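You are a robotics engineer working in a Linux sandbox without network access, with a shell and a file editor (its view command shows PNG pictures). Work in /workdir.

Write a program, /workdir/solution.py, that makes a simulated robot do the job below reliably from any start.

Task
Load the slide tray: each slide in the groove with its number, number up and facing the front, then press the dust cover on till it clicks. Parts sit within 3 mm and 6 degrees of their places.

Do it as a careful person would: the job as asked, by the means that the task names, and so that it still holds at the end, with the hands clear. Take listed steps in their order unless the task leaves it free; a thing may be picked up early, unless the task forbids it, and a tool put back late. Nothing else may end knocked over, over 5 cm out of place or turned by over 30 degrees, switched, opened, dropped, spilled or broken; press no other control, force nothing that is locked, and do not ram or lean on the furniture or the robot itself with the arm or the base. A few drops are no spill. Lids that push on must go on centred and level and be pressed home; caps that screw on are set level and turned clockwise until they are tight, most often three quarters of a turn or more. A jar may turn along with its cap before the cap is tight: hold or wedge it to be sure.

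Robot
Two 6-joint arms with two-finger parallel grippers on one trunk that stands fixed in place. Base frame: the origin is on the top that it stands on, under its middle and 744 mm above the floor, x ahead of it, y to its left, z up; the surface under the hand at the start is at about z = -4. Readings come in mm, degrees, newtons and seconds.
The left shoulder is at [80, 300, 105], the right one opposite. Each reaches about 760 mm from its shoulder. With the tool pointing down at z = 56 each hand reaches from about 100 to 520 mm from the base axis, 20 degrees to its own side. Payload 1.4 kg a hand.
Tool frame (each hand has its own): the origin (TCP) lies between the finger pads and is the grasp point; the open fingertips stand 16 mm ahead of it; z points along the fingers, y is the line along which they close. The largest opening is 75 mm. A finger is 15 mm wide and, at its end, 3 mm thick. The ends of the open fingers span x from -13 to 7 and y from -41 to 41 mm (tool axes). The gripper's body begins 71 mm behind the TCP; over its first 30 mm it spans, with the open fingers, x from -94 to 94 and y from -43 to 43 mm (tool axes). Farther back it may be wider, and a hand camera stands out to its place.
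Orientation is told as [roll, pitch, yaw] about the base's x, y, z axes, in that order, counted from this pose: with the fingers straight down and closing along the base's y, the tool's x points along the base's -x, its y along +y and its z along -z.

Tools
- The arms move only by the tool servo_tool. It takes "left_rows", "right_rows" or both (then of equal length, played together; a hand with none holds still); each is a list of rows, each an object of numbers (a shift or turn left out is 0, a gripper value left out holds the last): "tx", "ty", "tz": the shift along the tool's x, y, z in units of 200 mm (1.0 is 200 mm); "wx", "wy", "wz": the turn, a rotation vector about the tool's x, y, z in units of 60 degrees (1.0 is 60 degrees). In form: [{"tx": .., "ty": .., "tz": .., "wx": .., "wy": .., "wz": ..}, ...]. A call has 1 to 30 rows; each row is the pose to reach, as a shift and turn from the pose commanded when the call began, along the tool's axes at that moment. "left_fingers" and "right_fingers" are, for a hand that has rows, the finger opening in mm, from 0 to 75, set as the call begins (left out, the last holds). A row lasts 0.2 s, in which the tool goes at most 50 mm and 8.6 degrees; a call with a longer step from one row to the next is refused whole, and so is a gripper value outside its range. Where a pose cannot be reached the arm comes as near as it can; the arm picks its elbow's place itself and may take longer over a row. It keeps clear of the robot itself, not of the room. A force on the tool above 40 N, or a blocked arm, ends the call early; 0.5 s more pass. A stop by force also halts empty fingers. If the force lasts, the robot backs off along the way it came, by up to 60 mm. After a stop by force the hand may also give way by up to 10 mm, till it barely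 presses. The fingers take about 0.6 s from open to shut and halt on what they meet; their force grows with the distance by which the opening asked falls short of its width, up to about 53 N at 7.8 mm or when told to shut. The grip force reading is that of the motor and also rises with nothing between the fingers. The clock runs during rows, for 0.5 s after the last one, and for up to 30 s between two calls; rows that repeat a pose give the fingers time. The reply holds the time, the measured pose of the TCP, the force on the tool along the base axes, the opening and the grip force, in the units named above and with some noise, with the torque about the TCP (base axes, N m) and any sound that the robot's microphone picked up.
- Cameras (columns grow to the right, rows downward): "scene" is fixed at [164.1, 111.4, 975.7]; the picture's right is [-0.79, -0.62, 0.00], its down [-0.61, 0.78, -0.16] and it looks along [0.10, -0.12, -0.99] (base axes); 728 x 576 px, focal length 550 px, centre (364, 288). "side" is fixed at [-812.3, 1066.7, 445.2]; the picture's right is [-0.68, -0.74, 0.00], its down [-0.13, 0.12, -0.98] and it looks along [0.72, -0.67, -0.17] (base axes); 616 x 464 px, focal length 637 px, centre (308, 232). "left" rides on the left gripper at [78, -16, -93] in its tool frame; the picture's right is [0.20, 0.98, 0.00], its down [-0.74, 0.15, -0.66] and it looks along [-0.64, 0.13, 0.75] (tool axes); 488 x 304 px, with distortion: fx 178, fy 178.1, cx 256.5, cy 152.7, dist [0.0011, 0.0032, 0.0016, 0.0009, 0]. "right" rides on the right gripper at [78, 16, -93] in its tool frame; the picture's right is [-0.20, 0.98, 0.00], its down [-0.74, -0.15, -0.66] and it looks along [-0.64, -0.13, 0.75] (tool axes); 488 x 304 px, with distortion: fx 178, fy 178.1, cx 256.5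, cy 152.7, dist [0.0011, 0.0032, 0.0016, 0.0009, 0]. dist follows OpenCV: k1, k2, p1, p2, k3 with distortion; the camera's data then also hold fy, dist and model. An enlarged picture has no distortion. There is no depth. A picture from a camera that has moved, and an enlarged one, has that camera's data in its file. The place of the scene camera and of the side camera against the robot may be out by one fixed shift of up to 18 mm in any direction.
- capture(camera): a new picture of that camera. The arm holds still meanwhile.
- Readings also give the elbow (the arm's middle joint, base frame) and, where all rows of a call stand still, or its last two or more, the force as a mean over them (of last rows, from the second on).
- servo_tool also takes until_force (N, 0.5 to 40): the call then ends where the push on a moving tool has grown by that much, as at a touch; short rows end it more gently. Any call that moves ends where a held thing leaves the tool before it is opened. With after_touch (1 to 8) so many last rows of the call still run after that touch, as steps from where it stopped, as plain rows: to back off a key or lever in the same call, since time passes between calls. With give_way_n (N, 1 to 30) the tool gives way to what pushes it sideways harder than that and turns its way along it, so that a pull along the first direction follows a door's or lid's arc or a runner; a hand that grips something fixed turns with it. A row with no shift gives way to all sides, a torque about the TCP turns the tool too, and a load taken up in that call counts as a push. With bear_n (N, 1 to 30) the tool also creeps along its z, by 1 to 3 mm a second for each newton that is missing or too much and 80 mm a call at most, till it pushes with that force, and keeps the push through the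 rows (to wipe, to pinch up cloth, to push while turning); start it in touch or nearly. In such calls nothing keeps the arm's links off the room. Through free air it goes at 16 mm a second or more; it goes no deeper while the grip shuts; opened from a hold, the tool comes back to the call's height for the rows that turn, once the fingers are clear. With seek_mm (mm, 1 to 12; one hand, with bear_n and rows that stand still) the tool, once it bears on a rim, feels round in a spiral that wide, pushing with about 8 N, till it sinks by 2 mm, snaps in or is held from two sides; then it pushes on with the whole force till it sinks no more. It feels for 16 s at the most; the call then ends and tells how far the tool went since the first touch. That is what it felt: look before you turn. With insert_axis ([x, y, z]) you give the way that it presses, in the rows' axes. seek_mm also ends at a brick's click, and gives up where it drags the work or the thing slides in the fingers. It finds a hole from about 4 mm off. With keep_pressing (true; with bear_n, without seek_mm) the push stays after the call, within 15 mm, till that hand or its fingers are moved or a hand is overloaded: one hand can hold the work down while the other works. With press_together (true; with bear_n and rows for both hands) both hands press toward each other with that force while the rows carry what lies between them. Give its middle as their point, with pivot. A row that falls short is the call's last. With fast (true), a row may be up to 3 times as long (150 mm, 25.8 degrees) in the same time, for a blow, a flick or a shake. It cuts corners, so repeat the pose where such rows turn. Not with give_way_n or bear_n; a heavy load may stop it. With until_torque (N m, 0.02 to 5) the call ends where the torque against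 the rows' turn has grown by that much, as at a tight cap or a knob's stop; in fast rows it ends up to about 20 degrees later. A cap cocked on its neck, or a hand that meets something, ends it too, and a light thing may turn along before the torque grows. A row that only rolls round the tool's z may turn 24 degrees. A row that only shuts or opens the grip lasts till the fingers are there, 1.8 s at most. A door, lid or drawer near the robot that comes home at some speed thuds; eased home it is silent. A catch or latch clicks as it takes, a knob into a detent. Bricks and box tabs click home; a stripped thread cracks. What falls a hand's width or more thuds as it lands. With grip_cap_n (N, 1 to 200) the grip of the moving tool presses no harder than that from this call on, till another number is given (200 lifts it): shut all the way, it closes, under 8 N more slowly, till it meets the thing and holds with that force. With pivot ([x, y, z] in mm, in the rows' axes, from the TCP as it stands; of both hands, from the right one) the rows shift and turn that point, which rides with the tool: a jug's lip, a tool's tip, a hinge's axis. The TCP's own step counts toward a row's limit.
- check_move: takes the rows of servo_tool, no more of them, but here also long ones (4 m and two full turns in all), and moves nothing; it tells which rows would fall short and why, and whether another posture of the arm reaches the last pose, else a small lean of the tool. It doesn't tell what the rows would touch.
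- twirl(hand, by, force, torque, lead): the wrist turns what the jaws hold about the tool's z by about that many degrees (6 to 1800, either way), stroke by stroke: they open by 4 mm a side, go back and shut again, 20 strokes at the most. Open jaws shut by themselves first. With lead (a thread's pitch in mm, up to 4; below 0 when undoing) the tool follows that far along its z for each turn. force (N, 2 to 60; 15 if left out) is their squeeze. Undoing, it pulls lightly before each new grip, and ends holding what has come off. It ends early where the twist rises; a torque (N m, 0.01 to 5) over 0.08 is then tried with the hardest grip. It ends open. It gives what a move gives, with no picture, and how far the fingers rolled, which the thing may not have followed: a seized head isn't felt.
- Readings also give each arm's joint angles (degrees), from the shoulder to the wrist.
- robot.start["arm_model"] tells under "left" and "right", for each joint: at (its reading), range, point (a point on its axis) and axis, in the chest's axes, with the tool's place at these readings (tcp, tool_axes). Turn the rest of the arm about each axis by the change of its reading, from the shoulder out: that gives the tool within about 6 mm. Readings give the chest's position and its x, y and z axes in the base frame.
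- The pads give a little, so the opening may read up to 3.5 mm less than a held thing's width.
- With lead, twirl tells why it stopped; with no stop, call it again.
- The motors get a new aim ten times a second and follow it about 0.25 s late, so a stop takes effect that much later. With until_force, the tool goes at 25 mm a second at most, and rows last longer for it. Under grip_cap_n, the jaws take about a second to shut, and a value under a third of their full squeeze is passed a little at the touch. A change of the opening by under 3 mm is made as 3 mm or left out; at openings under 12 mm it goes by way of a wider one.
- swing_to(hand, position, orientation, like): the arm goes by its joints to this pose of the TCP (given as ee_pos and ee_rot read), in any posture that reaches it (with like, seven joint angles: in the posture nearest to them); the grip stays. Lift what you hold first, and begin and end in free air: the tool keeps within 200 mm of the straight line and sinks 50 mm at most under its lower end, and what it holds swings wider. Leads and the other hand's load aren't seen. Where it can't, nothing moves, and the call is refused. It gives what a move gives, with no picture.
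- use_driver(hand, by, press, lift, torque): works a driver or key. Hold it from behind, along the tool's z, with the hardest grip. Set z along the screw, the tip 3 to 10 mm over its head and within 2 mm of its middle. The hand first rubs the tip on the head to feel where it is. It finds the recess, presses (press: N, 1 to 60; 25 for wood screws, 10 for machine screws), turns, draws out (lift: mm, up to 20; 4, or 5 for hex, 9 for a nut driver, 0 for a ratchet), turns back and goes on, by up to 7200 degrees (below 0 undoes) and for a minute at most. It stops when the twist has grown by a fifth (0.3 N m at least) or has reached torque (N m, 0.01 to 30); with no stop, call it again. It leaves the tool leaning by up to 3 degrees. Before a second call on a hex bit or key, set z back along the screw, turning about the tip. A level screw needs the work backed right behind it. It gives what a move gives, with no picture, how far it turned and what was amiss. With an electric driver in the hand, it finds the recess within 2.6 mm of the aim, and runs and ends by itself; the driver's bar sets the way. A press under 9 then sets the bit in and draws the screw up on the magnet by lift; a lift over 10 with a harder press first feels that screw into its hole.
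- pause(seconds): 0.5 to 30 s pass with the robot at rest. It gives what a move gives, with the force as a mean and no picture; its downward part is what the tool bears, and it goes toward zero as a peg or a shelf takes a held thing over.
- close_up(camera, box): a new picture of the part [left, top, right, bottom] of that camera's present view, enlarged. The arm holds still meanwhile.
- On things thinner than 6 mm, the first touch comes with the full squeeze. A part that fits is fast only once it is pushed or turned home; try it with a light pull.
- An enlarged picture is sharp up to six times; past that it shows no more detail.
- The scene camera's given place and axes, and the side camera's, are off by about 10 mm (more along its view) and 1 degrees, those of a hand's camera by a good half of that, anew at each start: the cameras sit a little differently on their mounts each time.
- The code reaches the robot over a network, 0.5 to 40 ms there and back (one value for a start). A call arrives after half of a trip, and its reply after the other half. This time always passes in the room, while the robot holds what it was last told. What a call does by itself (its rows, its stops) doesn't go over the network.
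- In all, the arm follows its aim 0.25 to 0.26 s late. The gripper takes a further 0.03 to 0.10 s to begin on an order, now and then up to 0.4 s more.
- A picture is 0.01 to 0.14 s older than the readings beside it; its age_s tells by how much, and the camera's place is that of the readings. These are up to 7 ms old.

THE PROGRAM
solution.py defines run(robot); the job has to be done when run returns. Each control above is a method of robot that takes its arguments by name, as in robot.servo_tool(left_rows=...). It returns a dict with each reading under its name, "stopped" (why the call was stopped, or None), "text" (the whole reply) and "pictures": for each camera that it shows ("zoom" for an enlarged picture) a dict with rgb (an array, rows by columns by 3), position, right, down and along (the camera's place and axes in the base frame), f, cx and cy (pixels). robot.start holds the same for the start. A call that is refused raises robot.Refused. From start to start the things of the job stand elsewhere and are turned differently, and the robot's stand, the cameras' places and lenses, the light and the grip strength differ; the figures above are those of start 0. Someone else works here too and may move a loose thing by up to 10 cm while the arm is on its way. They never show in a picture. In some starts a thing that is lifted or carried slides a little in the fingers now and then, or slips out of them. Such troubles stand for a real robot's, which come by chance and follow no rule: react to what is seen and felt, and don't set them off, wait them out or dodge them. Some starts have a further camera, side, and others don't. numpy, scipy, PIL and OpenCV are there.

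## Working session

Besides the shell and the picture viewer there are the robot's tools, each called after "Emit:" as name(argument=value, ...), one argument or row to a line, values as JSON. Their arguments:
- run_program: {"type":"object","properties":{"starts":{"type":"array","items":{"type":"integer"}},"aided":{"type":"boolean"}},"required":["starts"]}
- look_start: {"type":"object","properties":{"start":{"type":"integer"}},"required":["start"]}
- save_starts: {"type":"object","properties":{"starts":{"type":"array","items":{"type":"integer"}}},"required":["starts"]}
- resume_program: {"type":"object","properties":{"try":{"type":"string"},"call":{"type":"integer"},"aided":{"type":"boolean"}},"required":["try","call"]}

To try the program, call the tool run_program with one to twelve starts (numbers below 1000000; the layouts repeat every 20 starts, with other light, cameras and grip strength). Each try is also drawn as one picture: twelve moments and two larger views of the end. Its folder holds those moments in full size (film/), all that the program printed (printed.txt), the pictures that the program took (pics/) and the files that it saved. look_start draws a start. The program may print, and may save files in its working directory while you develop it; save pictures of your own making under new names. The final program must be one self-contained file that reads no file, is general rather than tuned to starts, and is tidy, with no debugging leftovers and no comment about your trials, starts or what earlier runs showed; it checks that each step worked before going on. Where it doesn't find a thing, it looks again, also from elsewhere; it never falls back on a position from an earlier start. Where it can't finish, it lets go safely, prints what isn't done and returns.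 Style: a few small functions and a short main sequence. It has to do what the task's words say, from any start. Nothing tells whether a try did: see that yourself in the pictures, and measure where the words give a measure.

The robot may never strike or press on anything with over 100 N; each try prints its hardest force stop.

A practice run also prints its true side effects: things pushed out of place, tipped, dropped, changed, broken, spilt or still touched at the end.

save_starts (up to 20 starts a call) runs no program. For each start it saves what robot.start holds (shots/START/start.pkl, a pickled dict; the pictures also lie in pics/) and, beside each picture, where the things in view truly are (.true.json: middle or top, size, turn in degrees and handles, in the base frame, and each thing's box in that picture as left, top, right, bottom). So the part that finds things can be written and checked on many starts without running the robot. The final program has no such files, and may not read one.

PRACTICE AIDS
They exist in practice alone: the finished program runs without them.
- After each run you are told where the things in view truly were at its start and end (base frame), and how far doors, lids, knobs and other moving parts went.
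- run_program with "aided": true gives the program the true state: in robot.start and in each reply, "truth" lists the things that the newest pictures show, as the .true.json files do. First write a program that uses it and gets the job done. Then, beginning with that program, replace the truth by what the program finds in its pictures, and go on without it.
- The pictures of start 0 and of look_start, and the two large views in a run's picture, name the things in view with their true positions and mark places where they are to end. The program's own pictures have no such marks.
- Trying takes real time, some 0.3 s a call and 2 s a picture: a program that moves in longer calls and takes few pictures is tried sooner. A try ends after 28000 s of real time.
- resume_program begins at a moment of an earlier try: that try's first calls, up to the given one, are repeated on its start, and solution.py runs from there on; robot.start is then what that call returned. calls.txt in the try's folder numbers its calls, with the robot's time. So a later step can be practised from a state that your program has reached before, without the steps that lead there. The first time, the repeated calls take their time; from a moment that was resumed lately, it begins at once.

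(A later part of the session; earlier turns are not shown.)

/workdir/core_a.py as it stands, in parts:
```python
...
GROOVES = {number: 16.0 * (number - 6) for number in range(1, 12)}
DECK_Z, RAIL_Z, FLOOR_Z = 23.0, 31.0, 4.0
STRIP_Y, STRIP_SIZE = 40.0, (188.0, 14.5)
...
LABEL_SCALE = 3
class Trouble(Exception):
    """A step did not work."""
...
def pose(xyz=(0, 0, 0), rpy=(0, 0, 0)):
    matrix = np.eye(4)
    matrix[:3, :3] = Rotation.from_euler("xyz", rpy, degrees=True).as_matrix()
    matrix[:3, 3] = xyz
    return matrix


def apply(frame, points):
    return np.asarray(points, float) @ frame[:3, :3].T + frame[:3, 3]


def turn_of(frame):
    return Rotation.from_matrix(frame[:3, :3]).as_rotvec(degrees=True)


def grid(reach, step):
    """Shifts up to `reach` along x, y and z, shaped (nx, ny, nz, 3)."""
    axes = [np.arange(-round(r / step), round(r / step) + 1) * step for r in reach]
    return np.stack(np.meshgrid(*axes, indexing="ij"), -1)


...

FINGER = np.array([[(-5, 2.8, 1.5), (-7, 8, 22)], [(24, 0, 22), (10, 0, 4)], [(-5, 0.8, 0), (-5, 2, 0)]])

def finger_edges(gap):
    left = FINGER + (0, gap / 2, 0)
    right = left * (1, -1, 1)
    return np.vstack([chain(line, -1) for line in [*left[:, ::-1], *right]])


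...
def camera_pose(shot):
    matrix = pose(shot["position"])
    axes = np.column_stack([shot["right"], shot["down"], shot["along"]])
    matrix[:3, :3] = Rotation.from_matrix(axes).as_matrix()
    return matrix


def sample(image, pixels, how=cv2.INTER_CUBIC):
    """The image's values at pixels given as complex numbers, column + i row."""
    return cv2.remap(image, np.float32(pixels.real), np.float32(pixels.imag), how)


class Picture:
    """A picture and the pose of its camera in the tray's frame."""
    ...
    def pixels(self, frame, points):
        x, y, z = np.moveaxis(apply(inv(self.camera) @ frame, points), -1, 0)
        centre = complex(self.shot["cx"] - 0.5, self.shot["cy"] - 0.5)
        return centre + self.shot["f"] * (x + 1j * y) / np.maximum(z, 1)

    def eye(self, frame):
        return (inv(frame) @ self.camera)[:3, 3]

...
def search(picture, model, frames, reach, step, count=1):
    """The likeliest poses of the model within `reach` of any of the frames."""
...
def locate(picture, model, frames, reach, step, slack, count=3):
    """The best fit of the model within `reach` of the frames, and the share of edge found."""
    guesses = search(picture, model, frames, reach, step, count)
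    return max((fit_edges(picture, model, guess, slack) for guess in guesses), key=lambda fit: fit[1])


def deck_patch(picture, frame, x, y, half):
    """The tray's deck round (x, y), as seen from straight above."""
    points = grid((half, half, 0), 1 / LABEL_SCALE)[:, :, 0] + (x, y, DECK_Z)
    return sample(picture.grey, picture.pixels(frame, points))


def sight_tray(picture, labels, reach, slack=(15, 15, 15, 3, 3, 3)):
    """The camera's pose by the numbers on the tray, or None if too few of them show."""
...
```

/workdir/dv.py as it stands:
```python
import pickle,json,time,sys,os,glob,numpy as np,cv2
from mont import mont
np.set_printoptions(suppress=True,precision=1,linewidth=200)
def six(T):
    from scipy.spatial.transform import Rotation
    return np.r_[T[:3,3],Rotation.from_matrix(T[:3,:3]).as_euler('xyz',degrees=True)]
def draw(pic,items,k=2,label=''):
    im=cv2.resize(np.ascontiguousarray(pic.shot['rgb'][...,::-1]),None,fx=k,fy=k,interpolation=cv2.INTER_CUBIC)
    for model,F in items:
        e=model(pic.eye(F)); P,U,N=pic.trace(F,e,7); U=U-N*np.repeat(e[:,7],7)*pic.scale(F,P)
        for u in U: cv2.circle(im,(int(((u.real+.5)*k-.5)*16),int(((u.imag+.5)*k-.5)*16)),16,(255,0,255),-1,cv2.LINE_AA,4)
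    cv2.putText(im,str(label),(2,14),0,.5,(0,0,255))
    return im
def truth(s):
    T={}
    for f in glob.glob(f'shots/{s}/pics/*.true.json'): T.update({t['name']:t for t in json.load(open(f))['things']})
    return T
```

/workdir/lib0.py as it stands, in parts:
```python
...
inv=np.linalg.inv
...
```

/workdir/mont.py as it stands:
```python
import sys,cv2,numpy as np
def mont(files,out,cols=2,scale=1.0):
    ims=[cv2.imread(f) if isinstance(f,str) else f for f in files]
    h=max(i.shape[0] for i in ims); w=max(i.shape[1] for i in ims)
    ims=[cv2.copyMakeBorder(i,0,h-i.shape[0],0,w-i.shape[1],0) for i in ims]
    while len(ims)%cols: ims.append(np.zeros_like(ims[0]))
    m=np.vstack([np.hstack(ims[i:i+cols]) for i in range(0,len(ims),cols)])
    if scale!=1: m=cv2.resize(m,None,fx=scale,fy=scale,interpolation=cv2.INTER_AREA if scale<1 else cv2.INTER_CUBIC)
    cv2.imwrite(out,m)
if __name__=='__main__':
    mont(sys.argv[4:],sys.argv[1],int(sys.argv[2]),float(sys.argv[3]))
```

View /workdir/v/a.png

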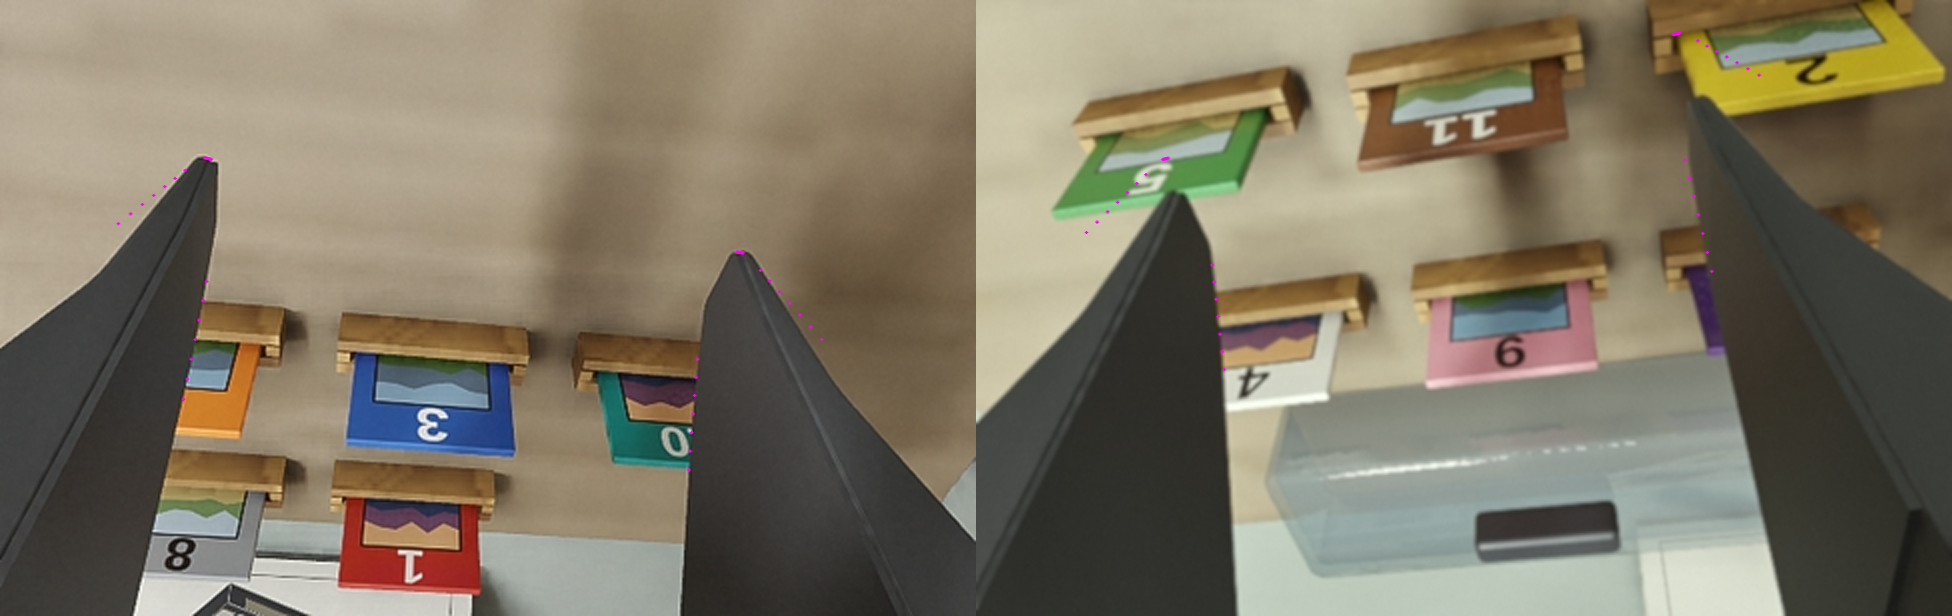

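```bash
cd /workdir; cat > t2.py <<'E'
from dv import *
import core_a
from core_a import *
L=pickle.load(open('runs/004_start2/log.pkl','rb'))
D4=np.diag([-1.,1,-1,1]); P={}
for i in (5,6,7,18,19,20):
    l=L[i]; tips=l['T']@D4@pose((0,0,-16)); P[i]=Picture(l['p'],inv(tips)@camera_pose(l['p']))
off=lambda i:pose((-3.6,-.1,7.1) if i<10 else(-8.2,-.2,-1.9))
# hand-picked outer silhouette points (pictures shown at 2x)
obs=[(5,-1,190,166),(5,-1,150,214),(5,-1,110,263),(5,1,755,262),(5,1,790,315),(5,1,828,373),(7,-1,1366-976,208),(7,-1,1324-976,303),(7,1,1551-976,235),(7,1,1601-976,350),
(18,-1,185,818-616),(18,-1,80,936-616),(18,1,738,722-616),(18,1,828,818-616),(20,-1,1339-976,791-616),(20,-1,1288-976,902-616),(20,1,1518-976,762-616),(20,1,1560-976,847-616)]
def f(v):
    o=[]
    for i,s,u,w in obs:
        g=L[i]['gap']/2; a,b=P[i].pixels(off(i),[(v[0],s*(g+v[1]),2),(v[2],s*(g+v[3]),22)])
        o.append(((complex(u/2-.25,w/2-.25)-a)/(b-a)).imag*abs(b-a))
    return o
r=least_squares(f,[-5,3,0,8]); print(r.x,r.fun); v=r.x
core_a.FINGER[0]=[(v[0],v[1],2),(v[2],v[3],22)]
ims=[]
for i in P:
    m=lambda e:finger_edges(L[i]['gap'])
    F,q=locate(P[i],m,[np.eye(4)],(18,18,18),2,(10,10,10,.5,.1,.5)); print(i,six(F),q)
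    ims.append(draw(P[i],[(m,F)]))
mont(ims[::3],'v/a.png',2)
E
python3 t2.py
```

```text
[-5.2  2.5 -6.8  5.4] [-0.2 -1.2 -2.5 -0.7  0.3  1.6  0.8  2.1 -0.2  0.5  1.7  6.5  0.2  1.5 -0.9 -3.6  0.  -1.9]
5 [-3.3  0.2  6.4  0.5  0.   0.1] 0.9166666666666666
6 [-3.8 -0.1  7.3  0.3  0.   0.1] 0.8472222222222222
7 [-5.7 -0.6 10.1  0.2 -0.  -0.1] 0.9027777777777778
18 [-8.4 -0.5 -2.3  0.   0.1  0.1] 0.9722222222222222
19 [-8.5 -0.5 -1.7 -0.6  0.  -0.4] 0.9583333333333334
20 [-9.4 -0.   0.4 -0.7 -0.  -0.6] 0.8333333333333334
```

```bash
cd /workdir; sed -i 's/\[(-5, 2.8, 1.5), (-7, 8, 22)\]/[(-5.2, 2.5, 2), (-6.3, 4.5, 16)]/' core_a.py
cat > core_b.py <<'E'


def glyph(patch):
    """The ink on a plain patch, centred and brought to one size."""
    ink = abs(patch - np.median(patch))
    ink = np.clip(1.5 * ink / (np.percentile(ink, 98) + 1) - 0.4, 0, 1) + 1e-6
    cells = np.indices(ink.shape).reshape(2, -1)
    middle = np.average(cells, 1, ink.ravel())
    spread = np.sqrt(np.average((cells.T - middle) ** 2, 0, ink.ravel()))
    rows, columns = middle[:, None] + np.outer(spread, np.linspace(-2.3, 2.3, 24))
    shape = cv2.GaussianBlur(sample(ink, columns + 1j * rows[:, None]), (0, 0), 1.2)
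    return (shape - shape.mean()).ravel() / norm(shape - shape.mean())


def read_number(picture, slide, labels):
    """Which of the tray's numbers the slide bears, and how alike they look."""
    points = grid((0, 12, 6), 1 / LABEL_SCALE)[0] + (-1.5, 0, 41.5)
    seen = glyph(sample(picture.grey, picture.pixels(slide, points).T))
    likeness = {n: seen @ glyph(labels[x, STRIP_Y][3:-3, 5:-5]) for n, x in GROOVES.items()}
    number = max(likeness, key=likeness.get)
    dbg('read', number, np.round(sorted(likeness.values())[-2:], 2).tolist())
    return number, likeness[number]


def close_up(robot, name, wide, frame, low, high):
    """An enlarged shot of the box from `low` to `high` in `frame`."""
    pixels = wide.pixels(frame, list(itertools.product(*zip(low, high))))
    corners, size = np.array([pixels.real, pixels.imag]), np.array(wide.grey.shape[::-1])
    first = np.clip(corners.min(1), 0, size - 60)
    last = np.clip(corners.max(1), first + 60, size)
    return robot.close_up(camera=name, box=[int(v) for v in (*first, *last)])["pictures"]["zoom"]


def find_tray(robot):
    """The tray's pose in the base frame, and its printed numbers."""
    shot = robot.capture(camera="scene")["pictures"]["scene"]
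    wide = Picture(shot, camera_pose(shot))
    frames = [pose((350, 0, 0), (0, 0, yaw)) for yaw in range(-30, 31, 3)]
    tray, share = locate(wide, strip_edges, frames, (160, 240, 0), 4, (10, 10, 20, 1, 1, 5))
    near = Picture(close_up(robot, "scene", wide, tray, (-105, -55, DECK_Z), (105, 55, DECK_Z)), wide.camera)
    tray, share = fit_edges(near, strip_edges, tray, (10, 10, 20, 1, 1, 5))
    dbg('tray', tray, share)
    if share < 0.85:
        raise Trouble("the tray was not found")
    labels = {(x, y): deck_patch(near, tray, x, y, 8) for x in GROOVES.values() for y in (STRIP_Y, -STRIP_Y)}
    return pose((*tray[:2, 3], 0), (0, 0, turn_of(tray)[2])), labels


# ---------------------------------------------------------------- arms

LEAN = -30.0
TOOL_FROM_TIPS = pose((0, 0, 16), (0, 180, 0))


def leaning(x, y, z, lean=LEAN):
    return pose((x, y, z), (0, lean, 0))


class Hand:
    """One arm, steered by the pose of its fingertips in the tray's frame."""

    def __init__(self, robot, side, tray, labels):
        self.robot, self.side, self.labels = robot, side, labels
        self.sign = 1 if side == "left" else -1
        self.reply = robot.start
        self.aim = self.reading()
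        self.told_mount = self.mount = inv(self.aim) @ camera_pose(robot.start["pictures"][side])
        self.base, self.skew = inv(tray), np.eye(4)
        self.rest = self.base @ leaning(280, 330 * self.sign, 150)

    def reading(self):
        return pose(self.reply[self.side + "_ee_pos"], self.reply[self.side + "_ee_rot"]) @ pose((0, 0, -16))

    def tips(self):
        return self.base @ self.reading() @ self.skew

    def gap(self):
        return self.reply[self.side + "_finger_gap"]

    def play(self, poses, fingers=None, **options):
        steps = [inv(self.aim @ TOOL_FROM_TIPS) @ p @ TOOL_FROM_TIPS for p in poses]
        options[self.side + "_rows"] = [
            dict(zip(("tx", "ty", "tz", "wx", "wy", "wz"), np.r_[s[:3, 3] / 200, turn_of(s) / 60].tolist())) for s in steps]
        if fingers is not None:
            options[self.side + "_fingers"] = fingers
        self.reply = self.robot.servo_tool(**options)
        arrived = not self.reply["stopped"]
        self.aim = poses[-1] if arrived else self.reading()
        return arrived

    def move(self, tips, step=35.0, settle=False, **options):
        """Go straight to a pose. To settle is to end in fading circles, which work the joints' friction off."""
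        goal = inv(self.base) @ tips @ inv(self.skew)
        way = inv(self.aim) @ goal
        count = int(max(norm(way[:3, 3]) / step, norm(turn_of(way)) / 7)) + 1
        parts = np.linspace(0, 1, count + 1)[1:]
        turns = Rotation.from_rotvec(np.outer(parts, turn_of(way)), degrees=True).as_euler("xyz", degrees=True)
        poses = [self.aim @ pose(way[:3, 3] * part, turn) for part, turn in zip(parts, turns)]
        if settle:
            circles = np.linspace(4, 0, 12) * 1j ** np.arange(12)
            poses += [pose((c.real, c.imag, 0)) @ goal for c in circles]
        poses.append(goal)
        return all(self.play(poses[i:i + 30], **options) for i in range(0, len(poses), 30))

    def shift(self, xyz, **options):
        return self.move(pose(xyz) @ self.base @ self.aim @ self.skew, **options)

    def fingers(self, gap, **options):
        self.play([self.aim] * 5, gap, **options)

    def look(self, frame, low, high):
        wide = Picture(self.robot.start["pictures"][self.side], self.tips() @ self.mount)
        shot = close_up(self.robot, self.side, wide, frame, low, high)
        return Picture(shot, self.base @ camera_pose(shot) @ inv(self.told_mount) @ self.skew @ self.mount)

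    def take_bearings(self, picture, reach=15):
        """Correct the picture's camera, and the arm's readings, by the tray in it."""
        camera = sight_tray(picture, self.labels, reach)
        if camera is None:
            raise Trouble("the tray's numbers don't show")
        picture.camera = camera
        true, read = camera @ inv(self.mount), camera_pose(picture.shot) @ inv(self.told_mount)
        dbg('bearings', true[:3, 3] - (self.base @ read)[:3, 3], turn_of(inv(self.base @ read) @ true))
        self.base = pose(true[:3, 3] - (self.base @ read)[:3, 3]) @ self.base
        self.skew = inv(self.base @ read) @ true


# ---------------------------------------------------------------- steps

def calibrate(hand):
    """Find the fingers and the tray in the hand's camera."""
    hand.move(leaning(-70, 40 * hand.sign, 135, -25), fingers=75)
    picture = hand.look(hand.tips(), (-18, -62, -15), (18, 62, 25))
    tips = picture.camera @ inv(hand.mount)
    found, share = locate(picture, lambda eye: finger_edges(hand.gap()), [tips], (20, 20, 20), 2, (10, 10, 10, .3, .1, .3))
    dbg('fingers', inv(tips) @ found, share)
    hand.mount = inv(found) @ picture.camera
    picture = hand.look(np.eye(4), (-110, -90, DECK_Z), (130, 90, DECK_Z))
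    frames = [pose(rpy=(0, 0, yaw)) for yaw in range(-6, 7, 3)]
    tray, share = locate(picture, strip_edges, frames, (70, 70, 35), 4, (15, 15, 15, 3, 3, 3))
    dbg('strips', tray, share)
    picture.camera = inv(tray) @ picture.camera
    hand.take_bearings(picture, 35)


def survey(hand):
    """The standing slides on this hand's side, by number."""
    middle = pose((20, 220 * hand.sign, 0))
    hand.move(middle @ leaning(-90, 0, 170, -25))
    picture = hand.look(middle, (-90, -130, 10), (110, 130, 50))
    found = {}
    for guess in search(picture, standing_edges, [middle], (130, 150, 0), 2, 30):
        if any(norm(guess[:2, 3] - other[:2, 3]) < 45 for other, _ in found.values()):
            continue
        guess, share = fit_edges(picture, standing_edges, guess, (5, 5, 5, 1, 1, 2))
        if share < 0.7:
            continue
        near = hand.look(guess, (-10, -35, 10), (10, 35, 55))
        slide, share2 = fit_edges(near, standing_edges, guess, (5, 5, 5, 1, 1, 2))
        number, likeness = read_number(near, slide, hand.labels)
        dbg('cand', slide, share, share2)
        if likeness > max(0.75, found.get(number, (0, 0))[1]):
            found[number] = slide, likeness
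    return {number: (hand, pose((*slide[:2, 3], 0))) for number, (slide, _) in found.items()}


GRIP = leaning(-1, 0, 34)


def pick_slide(hand, number, slide):
    hand.move(slide @ leaning(-10, 0, 110), fingers=68)
    hand.move(slide @ leaning(-10, 0, 72))
    picture = hand.look(slide, (-12, -40, 10), (12, 40, 58))
    slide, share = locate(picture, standing_edges, [slide], (14, 14, 10), 2, (5, 5, 5, 1, 1, 1))
    dbg('pick', number, slide, share)
    if share < 0.6 or read_number(picture, slide, hand.labels)[0] != number:
        raise Trouble(f"slide {number} is not where it was")
    hand.move(slide @ pose((0, 0, 25)) @ GRIP, settle=True)
    hand.move(slide @ GRIP, step=8)
    hand.fingers(0, grip_cap_n=25)
    hand.shift((0, 0, 20), step=6)
    hand.shift((0, 0, 55))
    if abs(hand.gap() - 49) > 3:
        raise Trouble(f"slide {number} is not in the fingers")


def sight_held(hand, held):
    """The held slide's pose in the tray's frame and from the fingertips."""
    picture = hand.look(hand.tips() @ held, (-25, -55, -12), (0, 55, 54))
    hand.take_bearings(picture)
    tips = picture.camera @ inv(hand.mount)
    slide, share = locate(picture, slide_edges, [tips @ held], (8, 2, 8), 2, (3, 1, 3, 1, 3, 1))
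    dbg('held', slide, share, 'grip', inv(slide) @ tips)
    return slide, inv(tips) @ slide


def seat_slide(hand, number):
    at = lambda z: pose((GROOVES[number], 0, z))
    held = inv(GRIP)
    hand.move(at(75) @ GRIP)
    hand.move(pose((-3, 0, 0)) @ at(62) @ GRIP)
    slide, held = sight_held(hand, held)
    for _ in range(5):
        hand.move(at(RAIL_Z + 7) @ inv(held), step=10, settle=True)
        slide, held = sight_held(hand, held)
        miss = inv(at(RAIL_Z + 7)) @ slide
        if (abs(miss[:3, 3]) < (1.2, 0.7, 3)).all() and norm(turn_of(miss)) < 2:
            break
    hand.move(at(20) @ inv(held), step=4)
    hand.move(at(FLOOR_Z + 1) @ inv(held), step=4)
    slide, held = sight_held(hand, held)
    hand.fingers(62)
    hand.shift((-5, 0, 70))


def run(robot):
    tray, labels = find_tray(robot)
    hands = [Hand(robot, side, tray, labels) for side in ("left", "right")]
    slides = {}
    for hand in hands:
        calibrate(hand)
        slides.update(survey(hand))
        hand.move(hand.rest)
    for number in sorted(slides, reverse=True):
        hand, slide = slides[number]
        try:
            pick_slide(hand, number, slide)
            seat_slide(hand, number)
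        except Trouble as trouble:
            print(trouble)
        hand.move(hand.rest)
        dbg_truth(number)
E
cat > tail.py <<'E'


# ======== development only
import pickle as _pk
_NAMES='red yellow blue white green orange purple grey pink teal brown'.split()
_S=dict(log=[],n=0,truth={},out=None)
def _fmt(a):
    if isinstance(a,np.ndarray):
        if a.shape==(4,4): a=np.r_[a[:3,3],turn_of(a)]
        return '['+' '.join('%.1f'%v for v in a.ravel())+']'
    if isinstance(a,(float,np.floating)): return '%.2f'%a
    return str(a)
def dbg(*a):
    if _S['out'] is None: return print(*map(_fmt,a))
    _S['out'].write('#%d '%_S['n']+' '.join(map(_fmt,a))+'\n'); _S['out'].flush()
def dbg_truth(n):
    T=_S['truth']; name=_NAMES[n-1]+' slide' if n else 'dust cover'
    if name in T:
        t=T['slide tray']; B=pose([*t['centre'][:2],t['foot_top_z'][0]],[0,0,t['yaw']+90]); s=T[name]
        dbg('TRUTH',n,apply(inv(B),s['centre']),s['yaw']-t['yaw'],s['tilt'])
class _Spy:
    def __init__(s,r): s.r=r; s.start=r.start; s.Refused=r.Refused; s.note(r.start)
    def note(s,r):
        t=r.get('truth') or []
        _S['truth'].update({x['name']:x for x in (t['things'] if isinstance(t,dict) else t)})
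    def __getattr__(s,name):
        def call(**k):
            r=getattr(s.r,name)(**k); _S['n']+=1; s.note(r)
            for p in r['pictures'].values(): p['n']=_S['n']
            for h in('left','right'):
                if h+'_rows' in k:
                    ex={a:b for a,b in r.items() if a not in s.start and 'allow a turn' not in a and 'mean force' not in a and a!='truth'}
                    dbg('    mv',h[0],r['time'],r[h+'_ee_pos'],r[h+'_ee_rot'],'F',r[h+'_wrist_force'],'g',r[h+'_finger_gap'],r[h+'_finger_force'])
                    if r['stopped'] or ex: dbg('NOTE',r['stopped'],ex)
            return r
        return call
_fit=fit_edges
def fit_edges(picture,model,guess,slack,*a,**k):
    F,q=_fit(picture,model,guess,slack,*a,**k)
    _S['log'].append(dict(n=picture.shot.get('n',0),camera=picture.camera,guess=guess,slack=slack,F=F,q=q,name=model.__name__,edges=model(picture.eye(F))))
    return F,q
_run=run
def run(robot):
    _S['out']=open('dbg.txt','w')
    try: _run(_Spy(robot))
    finally: _pk.dump(_S['log'],open('fits.pkl','wb'))
E
cat core_a.py core_b.py tail.py > solution.py
```

```text
(no output)
```

Emit:
run_program(
  starts=[2],
  aided=true,
)

```text
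start 2: the program ran to its end; ended at 370 s after 249 calls; force stops 0; side effects: none; picture: runs/007_start2/film.png
truly, at the start (base frame, mm): red slide middle [450.0, 195.0, 25.0], turned -90.0 degrees; yellow slide middle [287.0, -146.0, 25.0], turned -90.0 degrees; blue slide middle [375.0, 195.0, 25.0], turned -90.0 degrees; white slide middle [363.0, -306.0, 25.0], turned -90.0 degrees; green slide middle [288.0, -306.0, 25.0], turned -90.0 degrees; orange slide middle [376.0, 115.0, 25.0], turned -90.0 degrees; purple slide middle [362.0, -146.0, 25.0], turned -90.0 degrees; grey slide middle [451.0, 115.0, 25.0], turned -90.0 degrees; pink slide middle [363.0, -226.0, 25.0], turned -90.0 degrees; teal slide middle [375.0, 275.0, 25.0], turned -90.0 degrees; brown slide middle [288.0, -226.0, 25.0], turned -90.0 degrees; dust cover middle [443.0, -225.0, 28.0], turned 0.0 degrees; slide tray middle [342.0, -16.0, 15.0], turned -90.0 degrees; slide tray board middle [342.0, -16.0, 3.0], turned -90.0 degrees; slide tray leaflet middle [613.0, 18.0, 124.0], turned -90.0 degrees
truly, at the end (base frame, mm): red slide middle [262.0, -16.0, 30.0], turned -89.0 degrees; yellow slide middle [278.0, -16.0, 30.0], turned -89.0 degrees; blue slide middle [294.0, -16.0, 30.0], turned -89.0 degrees; white slide middle [310.0, -16.0, 30.0], turned -89.0 degrees; green slide middle [326.0, -16.0, 30.0], turned -89.0 degrees; orange slide middle [342.0, -15.0, 30.0], turned -90.0 degrees; purple slide middle [358.0, -16.0, 30.0], turned -89.0 degrees; grey slide middle [451.0, 115.0, 25.0], turned -90.0 degrees; pink slide middle [390.0, -15.0, 30.0], turned -89.0 degrees; teal slide middle [406.0, -14.0, 30.0], turned -89.0 degrees; brown slide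 middle [288.0, -229.0, 31.0], turned -89.0 degrees; dust cover middle [443.0, -225.0, 28.0], turned 0.0 degrees; slide tray middle [342.0, -15.0, 15.0], turned -89.0 degrees; slide tray board middle [342.0, -16.0, 3.0], turned -90.0 degrees
slide 11 is not in the fingers
```

```bash
cd /workdir; d=$(ls -d runs/* | tail -1); grep -v ' mv ' $d/dbg.txt | head -90
```

```text
#2 tray [346.8 -11.0 -7.5 0.2 1.0 0.1] 1.00
#4 fingers [-3.3 -0.2 6.4 0.3 0.0 0.2] 0.99
#5 strips [-5.9 -15.1 10.1 1.7 -0.5 3.3] 0.85
#5 bearings [5.2 11.7 -1.4] [2.5 -0.2 -4.4]
#8 read 6 [0.8899999856948853, 0.9900000095367432]
#8 cand [39.4 135.7 1.2 1.3 -0.0 0.9] 0.98 1.00
#9 read 1 [0.699999988079071, 0.9700000286102295]
#9 cand [115.6 216.1 3.8 0.9 -1.6 0.4] 1.00 1.00
#10 read 3 [0.800000011920929, 0.9800000190734863]
#10 cand [39.6 215.8 2.6 0.8 -0.9 0.2] 1.00 1.00
#11 read 10 [0.7900000214576721, 0.9599999785423279]
#11 cand [39.5 296.2 3.1 0.6 -0.2 -0.0] 1.00 1.00
#12 read 1 [0.5799999833106995, 0.7900000214576721]
#12 cand [114.8 136.0 0.7 1.2 -0.7 1.1] 0.95 0.90
#15 fingers [-8.4 -0.3 -2.2 -0.0 0.0 -0.0] 0.90
#16 strips [-11.8 9.2 1.2 3.1 1.4 0.6] 0.73
#16 bearings [7.2 -1.0 -0.8] [-3.2 -1.8 0.8]
#19 read 2 [0.699999988079071, 1.0]
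#19 cand [-45.9 -135.1 0.9 -1.3 -0.8 -0.2] 0.96 0.85
#20 read 11 [0.8500000238418579, 0.9800000190734863]
#20 cand [-43.1 -214.6 1.3 -0.8 -3.6 0.1] 0.83 0.94
#21 read 4 [0.6200000047683716, 0.9900000095367432]
#21 cand [30.9 -294.5 3.6 0.9 -0.3 1.5] 0.99 0.94
#22 read 5 [0.8899999856948853, 0.9800000190734863]
#22 cand [-45.0 -294.3 2.3 -0.2 -1.1 0.4] 0.81 0.96
#23 read 7 [0.6800000071525574, 0.9900000095367432]
#23 cand [31.5 -133.9 2.1 -0.8 -1.8 0.1] 0.95 1.00
#24 read 9 [0.8100000023841858, 1.0]
#24 cand [30.1 -214.3 3.9 -0.6 -1.1 0.2] 0.96 0.99
#28 pick 11 [-48.4 -212.9 1.0 -0.7 -1.7 0.3] 0.92
#28 read 11 [0.8500000238418579, 0.9700000286102295]
#33 NOTE stopped in row 3 (right hand): the held thing left the tool; the commanded pose is now the measured one {'stopped in row 3 (right hand)': 'the held thing left the tool; the commanded pose is now the measured one'}
#34 TRUTH 11 [-54.0 -213.0 31.0] 1.00 20
#37 pick 10 [37.9 298.0 1.3 1.7 -0.9 0.1] 1.00
#37 read 10 [0.75, 0.949999988079071]
#45 bearings [-0.4 -0.4 -1.6] [2.0 -0.2 -4.6]
#45 held [58.5 2.5 56.8 -0.5 0.5 -0.5] 0.97 grip [2.8 -0.6 37.8 0.2 -30.1 -0.1]
#47 bearings [-0.8 -1.2 0.2] [1.9 0.0 -4.8]
#47 held [64.6 -0.4 39.8 -0.1 0.8 0.2] 0.97 grip [2.5 -0.7 38.0 0.1 -30.3 -0.3]
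#50 bearings [0.2 -0.1 -0.1] [2.0 0.3 -4.8]
#50 held [65.1 0.4 6.7 -0.2 0.3 -0.2] 0.82 grip [2.5 -0.6 38.0 0.3 -30.1 -0.2]
#53 TRUTH 10 [64.0 -0.1 30.0] 0.00 0
#56 pick 9 [27.2 -212.9 0.8 -1.0 -1.2 0.1] 0.79
#56 read 9 [0.8199999928474426, 0.9900000095367432]
#64 bearings [-1.5 -1.1 -0.7] [-3.0 -1.4 0.7]
#64 held [40.8 -0.8 60.3 0.4 0.6 1.4] 0.93 grip [1.6 -0.0 36.9 -0.5 -29.8 -1.0]
#66 bearings [0.1 1.0 0.3] [-3.0 -1.3 0.8]
#66 held [46.8 1.0 36.2 -0.3 0.8 0.3] 0.93 grip [1.2 -0.0 37.2 -0.3 -30.3 -0.9]
#68 bearings [-0.1 0.2 -0.1] [-3.1 -1.2 0.7]
#68 held [46.7 -0.5 36.9 -0.4 0.4 -0.1] 0.93 grip [1.1 -0.0 37.1 -0.4 -30.3 -1.0]
#70 bearings [-0.2 0.3 -0.1] [-3.2 -1.3 0.8]
#70 held [47.1 -0.1 37.1 -0.5 0.3 0.1] 0.94 grip [1.1 -0.0 37.1 -0.4 -30.3 -1.1]
#73 bearings [0.3 -0.5 0.1] [-3.2 -1.2 0.7]
#73 held [48.9 -0.3 8.9 -0.6 -0.3 -0.9] 0.88 grip [1.2 -0.1 37.1 0.4 -30.2 -0.5]
#76 TRUTH 9 [48.0 -0.8 30.0] 0.00 0
#79 pick 7 [22.6 -131.1 0.1 -0.2 -0.9 0.3] 0.94
#79 read 7 [0.7099999785423279, 0.9900000095367432]
#87 bearings [1.3 -0.6 0.0] [-3.4 -1.4 0.6]
#87 held [15.7 -1.4 62.5 -0.6 1.4 -1.8] 0.87 grip [-3.3 -0.0 34.1 1.2 -31.4 1.7]
#89 bearings [-0.6 0.5 -0.6] [-3.3 -1.2 0.8]
#89 held [13.7 -0.0 36.6 -0.1 -0.4 0.6] 0.92 grip [-2.4 0.1 33.8 1.0 -30.7 1.5]
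#91 bearings [-0.0 -0.3 0.3] [-3.4 -1.3 0.7]
#91 held [15.5 -1.2 37.5 -0.1 0.1 0.1] 0.92 grip [-2.3 0.1 33.7 0.8 -30.5 1.4]
#93 bearings [-0.3 0.3 -0.2] [-3.4 -1.3 0.8]
#93 held [15.5 -0.5 36.7 -0.3 0.5 -0.0] 0.90 grip [-2.7 0.0 33.9 0.9 -30.8 1.5]
#96 bearings [0.4 -0.3 0.0] [-3.3 -1.2 0.6]
#96 held [16.5 0.4 8.8 0.4 -0.0 -0.0] 0.88 grip [-2.2 0.1 33.6 0.7 -30.7 1.4]
#99 TRUTH 7 [16.0 -1.3 30.0] 0.00 0
#102 pick 6 [35.5 131.1 0.0 0.6 -0.4 -0.2] 1.00
#102 read 6 [0.8899999856948853, 0.9900000095367432]
#110 bearings [1.2 1.6 0.1] [2.1 -0.1 -5.0]
#110 held [-1.3 3.8 59.6 -0.1 0.2 -0.1] 0.95 grip [1.3 -0.5 36.4 0.5 -30.3 0.0]
#112 bearings [-0.4 -0.7 0.1] [2.0 -0.1 -5.1]
#112 held [1.4 1.6 37.9 0.3 0.4 0.1] 0.95 grip [0.9 -0.5 36.6 0.4 -30.5 -0.2]
#114 bearings [0.1 -0.0 -0.1] [2.1 -0.1 -5.1]
#114 held [2.1 3.0 36.6 0.4 0.4 0.2] 0.96 grip [0.9 -0.5 36.6 0.5 -30.5 -0.1]
#116 bearings [0.3 0.4 0.1] [2.1 -0.1 -5.1]
#116 held [2.4 1.8 39.0 0.3 0.3 0.4] 0.95 grip [0.9 -0.5 36.6 0.3 -30.5 -0.3]
#118 bearings [-0.3 -0.4 0.1] [2.0 -0.1 -5.1]
#118 held [2.0 1.5 39.3 0.1 -0.1 0.1] 0.93 grip [0.9 -0.5 36.6 0.2 -30.4 -0.4]
#120 bearings [-0.3 -0.0 -0.0] [2.1 -0.1 -5.1]
#120 held [2.2 2.2 39.0 0.1 -0.1 0.1] 0.96 grip [0.9 -0.5 36.5 0.3 -30.4 -0.3]
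#123 bearings [-0.5 -0.6 0.5] [1.9 0.0 -5.2]
#123 held [0.6 0.1 9.8 -0.6 0.0 -0.8] 0.85 grip [1.2 -0.5 36.4 0.8 -30.1 0.3]
#126 TRUTH 6 [0.0 -0.0 30.0] -1.00 0
#129 pick 5 [-47.0 -296.7 1.0 -1.3 -0.9 0.5] 0.93
#129 read 5 [0.8899999856948853, 0.9900000095367432]
#137 bearings [0.7 -0.4 -0.1] [-3.3 -1.6 0.6]
#137 held [-20.3 -3.1 61.1 -0.4 -1.0 -0.7] 0.86 grip [0.6 0.2 34.8 0.5 -29.1 0.6]
#139 bearings [-0.3 0.2 0.1] [-3.4 -1.5 0.5]
```

```bash
cd /workdir; d=runs/007_start2; grep -E '^#(2[6-9]|3[0-9]|4[0-9]|5[0-2]) ' $d/dbg.txt | grep mv; grep -E 'TRUTH|NOTE|pick' $d/dbg.txt | tail -10; python3 mont.py v/a.png 4 1 $d/pics/{007,012,018,028,047,050,073,120}_zoom.png
```

```text
#26     mv r 17.50 [278.7, -226.1, 126.5] [3.8, -28.3, -0.9] F [-0.2, -0.3, 0.8] g 67.90 0.10
#27     mv r 18.70 [280.0, -225.8, 89.2] [3.9, -28.4, -0.9] F [-0.5, 0.4, 1.4] g 67.90 0.00
#29     mv r 22.10 [280.6, -222.9, 74.5] [2.8, -29.9, 0.1] F [0.3, -0.5, 0.4] g 67.90 0.00
#30     mv r 23.60 [281.7, -222.8, 51.1] [2.8, -30.0, 0.1] F [0.7, 1.2, 0.0] g 67.90 0.00
#31     mv r 26.20 [282.0, -222.8, 50.8] [2.8, -30.1, 0.1] F [0.6, 0.2, 0.1] g 49.30 22.30
#32     mv r 27.70 [279.9, -223.4, 66.8] [2.7, -29.8, 0.1] F [-0.2, 0.4, -0.1] g 49.30 21.90
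#33     mv r 29.10 [282.1, -224.9, 122.8] [2.6, -29.9, 0.0] F [-1.3, 0.4, -1.3] g 37.50 0.00
#34     mv r 30.90 [264.1, -330.3, 163.9] [3.7, -28.0, -0.9] F [-1.4, -0.5, -1.6] g 0.00 43.60
#35     mv l 32.40 [362.0, 277.1, 126.1] [-5.0, -29.3, 5.0] F [-0.3, -0.4, -0.6] g 67.90 0.10
#36     mv l 33.50 [365.5, 276.2, 91.5] [-5.1, -29.7, 5.0] F [0.3, 0.5, 1.1] g 67.90 0.10
#38     mv l 37.00 [371.3, 275.3, 77.2] [-3.1, -30.3, 4.1] F [0.1, -1.3, -1.0] g 67.90 0.10
#39     mv l 38.50 [372.3, 274.8, 55.5] [-3.1, -30.6, 4.1] F [-0.2, 0.4, 1.0] g 67.90 0.20
#40     mv l 41.10 [372.9, 274.4, 54.3] [-3.5, -30.9, 4.2] F [-1.4, -1.0, 0.5] g 49.00 23.20
#41     mv l 42.60 [371.0, 275.6, 69.3] [-3.3, -30.0, 4.2] F [0.0, -0.7, -0.5] g 49.00 22.80
#42     mv l 43.70 [370.5, 275.3, 123.9] [-3.3, -30.0, 4.2] F [0.1, -0.5, 0.5] g 49.00 22.80
#43     mv l 46.20 [398.0, -19.1, 123.8] [-5.2, -29.5, 5.0] F [0.0, 1.8, -0.7] g 49.00 22.10
#44     mv l 47.20 [395.8, -19.2, 111.7] [-4.8, -29.2, 4.9] F [0.9, -0.5, 1.5] g 49.00 21.90
#46     mv l 50.90 [402.4, -21.5, 94.6] [-4.5, -29.3, 5.3] F [-0.1, 0.0, 0.2] g 49.00 22.70
#48     mv l 52.70 [402.9, -20.2, 75.4] [-4.3, -29.7, 5.3] F [0.3, -0.7, -0.3] g 49.00 22.60
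#49     mv l 54.20 [402.5, -20.4, 61.5] [-4.5, -29.9, 5.2] F [0.8, -0.7, -0.1] g 49.00 22.40
#51     mv l 56.10 [402.9, -19.9, 61.5] [-4.5, -29.9, 5.3] F [0.2, -0.2, 0.1] g 62.00 0.00
#52     mv l 57.40 [398.5, -18.8, 126.8] [-4.0, -29.7, 4.9] F [-3.3, 3.4, -1.5] g 62.00 0.10
#129 pick 5 [-47.0 -296.7 1.0 -1.3 -0.9 0.5] 0.93
#145 TRUTH 5 [-16.0 -0.7 30.0] 0.00 0
#148 pick 4 [29.2 -297.8 0.6 -1.5 -0.3 -0.1] 0.79
#168 TRUTH 4 [-32.0 -0.4 30.0] 0.00 0
#171 pick 3 [36.9 214.3 0.4 1.0 -0.7 -0.6] 0.95
#195 TRUTH 3 [-48.0 -0.2 30.0] 0.00 0
#198 pick 2 [-52.4 -130.4 0.2 -0.0 0.0 -0.2] 0.88
#222 TRUTH 2 [-64.0 -0.9 30.0] 0.00 0
#225 pick 1 [113.2 215.9 0.6 1.2 -1.3 -0.6] 0.96
#249 TRUTH 1 [-80.0 0.4 30.0] 0.00 0[ WARN:0@0.011] global loadsave.cpp:275 findDecoder imread_('runs/007_start2/pics/007_zoom.png'): can't open/read file: check file path/integrity
[ WARN:0@0.016] global loadsave.cpp:275 findDecoder imread_('runs/007_start2/pics/018_zoom.png'): can't open/read file: check file path/integrity
[ WARN:0@0.016] global loadsave.cpp:275 findDecoder imread_('runs/007_start2/pics/028_zoom.png'): can't open/read file: check file path/integrity
[ WARN:0@0.016] global loadsave.cpp:275 findDecoder imread_('runs/007_start2/pics/047_zoom.png'): can't open/read file: check file path/integrity
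[ WARN:0@0.016] global loadsave.cpp:275 findDecoder imread_('runs/007_start2/pics/050_zoom.png'): can't open/read file: check file path/integrity
[ WARN:0@0.016] global loadsave.cpp:275 findDecoder imread_('runs/007_start2/pics/073_zoom.png'): can't open/read file: check file path/integrity
[ WARN:0@0.016] global loadsave.cpp:275 findDecoder imread_('runs/007_start2/pics/120_zoom.png'): can't open/read file: check file path/integrity
Traceback (most recent call last):
  File "/workdir/mont.py", line 11, in <module>
    mont(sys.argv[4:],sys.argv[1],int(sys.argv[2]),float(sys.argv[3]))
    ~~~~^^^^^^^^^^^^^^^^^^^^^^^^^^^^^^^^^^^^^^^^^^^^^^^^^^^^^^^^^^^^^^
  File "/workdir/mont.py", line 4, in mont
    h=max(i.shape[0] for i in ims); w=max(i.shape[1] for i in ims)
  File "/workdir/mont.py", line 4, in <genexpr>
    h=max(i.shape[0] for i in ims); w=max(i.shape[1] for i in ims)
          ^^^^^^^
AttributeError: 'NoneType' object has no attribute 'shape'
```

View /workdir/v/a.png

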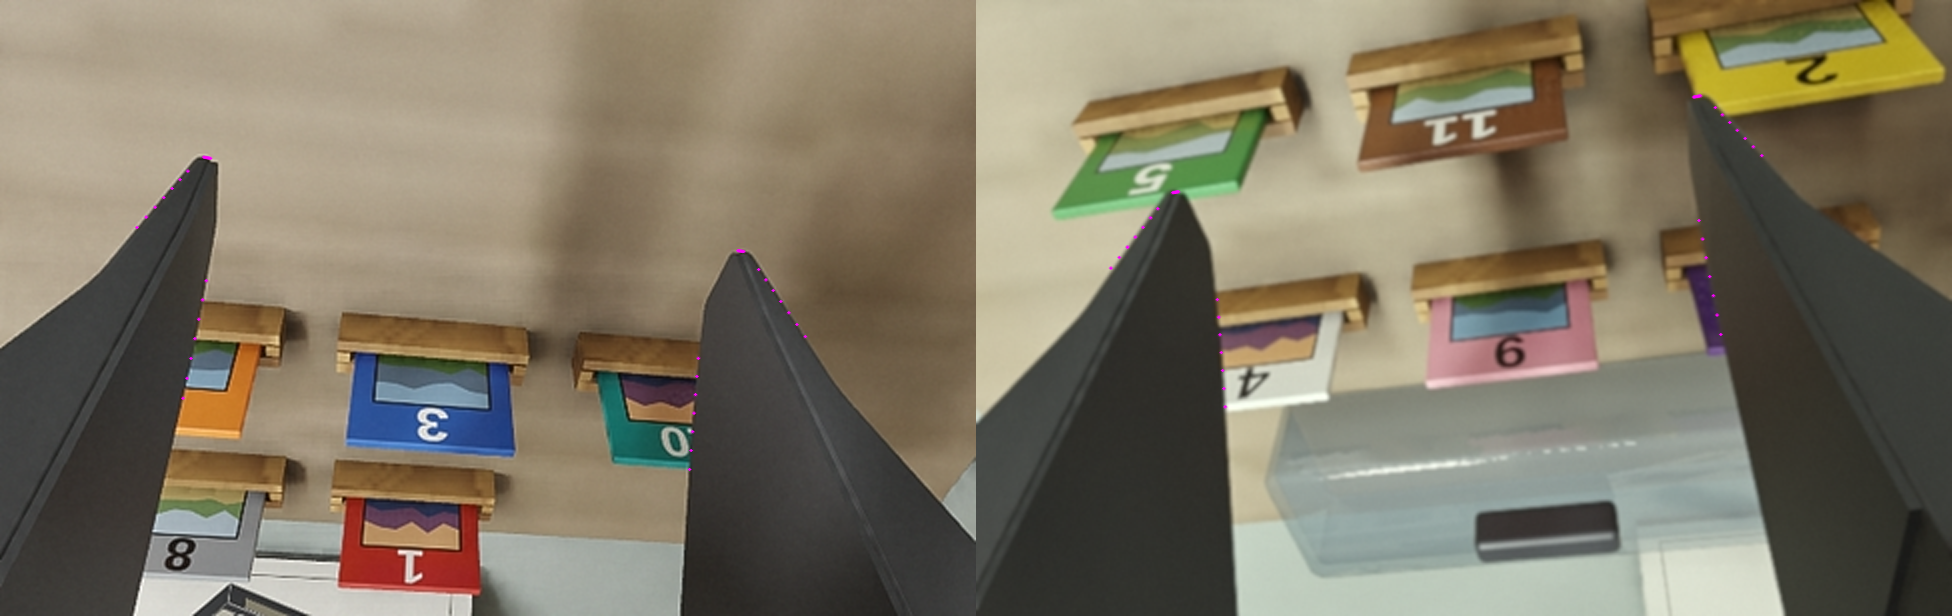

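```bash
cd /workdir; d=runs/007_start2; ls $d/pics | grep png | tr '\n' ' '; ls $d/film | tr '\n' ' '; du -sh $d; df -h . | tail -1
```

```text
000_left.png 000_right.png 000_scene.png 000_side.png 001_scene.png 002_zoom.png 004_zoom.png 005_zoom.png 008_zoom.png 009_zoom.png 010_zoom.png 011_zoom.png 012_zoom.png 013_zoom.png 016_zoom.png 017_zoom.png 020_zoom.png 021_zoom.png 022_zoom.png 023_zoom.png 024_zoom.png 025_zoom.png 026_zoom.png 030_zoom.png 042_zoom.png 052_zoom.png 054_zoom.png 058_zoom.png 065_zoom.png 075_zoom.png 078_zoom.png 080_zoom.png 083_zoom.png 086_zoom.png 094_zoom.png 104_zoom.png 106_zoom.png 109_zoom.png 111_zoom.png 115_zoom.png 122_zoom.png 131_zoom.png 134_zoom.png 136_zoom.png 138_zoom.png 141_zoom.png 143_zoom.png 146_zoom.png 153_zoom.png 163_zoom.png 165_zoom.png 168_zoom.png 175_zoom.png 184_zoom.png 186_zoom.png 189_zoom.png 191_zoom.png 194_zoom.png 201_zoom.png 210_zoom.png 212_zoom.png 214_zoom.png 217_zoom.png 219_zoom.png 221_zoom.png 224_zoom.png 231_zoom.png 240_zoom.png 242_zoom.png 244_zoom.png 246_zoom.png 248_zoom.png 251_zoom.png 254_zoom.png 260_zoom.png 269_zoom.png 271_zoom.png 273_zoom.png 276_zoom.png 278_zoom.png 280_zoom.png 283_zoom.png 00_0s.png 01_22s.png 02_41s.png 03_67s.png 04_87s.png 05_111s.png 06_134s.png 07_171s.png 08_201s.png 09_253s.png 10_299s.png 11_370s.png 22M	runs/007_start2
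/dev/vda        252G  1.6G   80G   2% /
```

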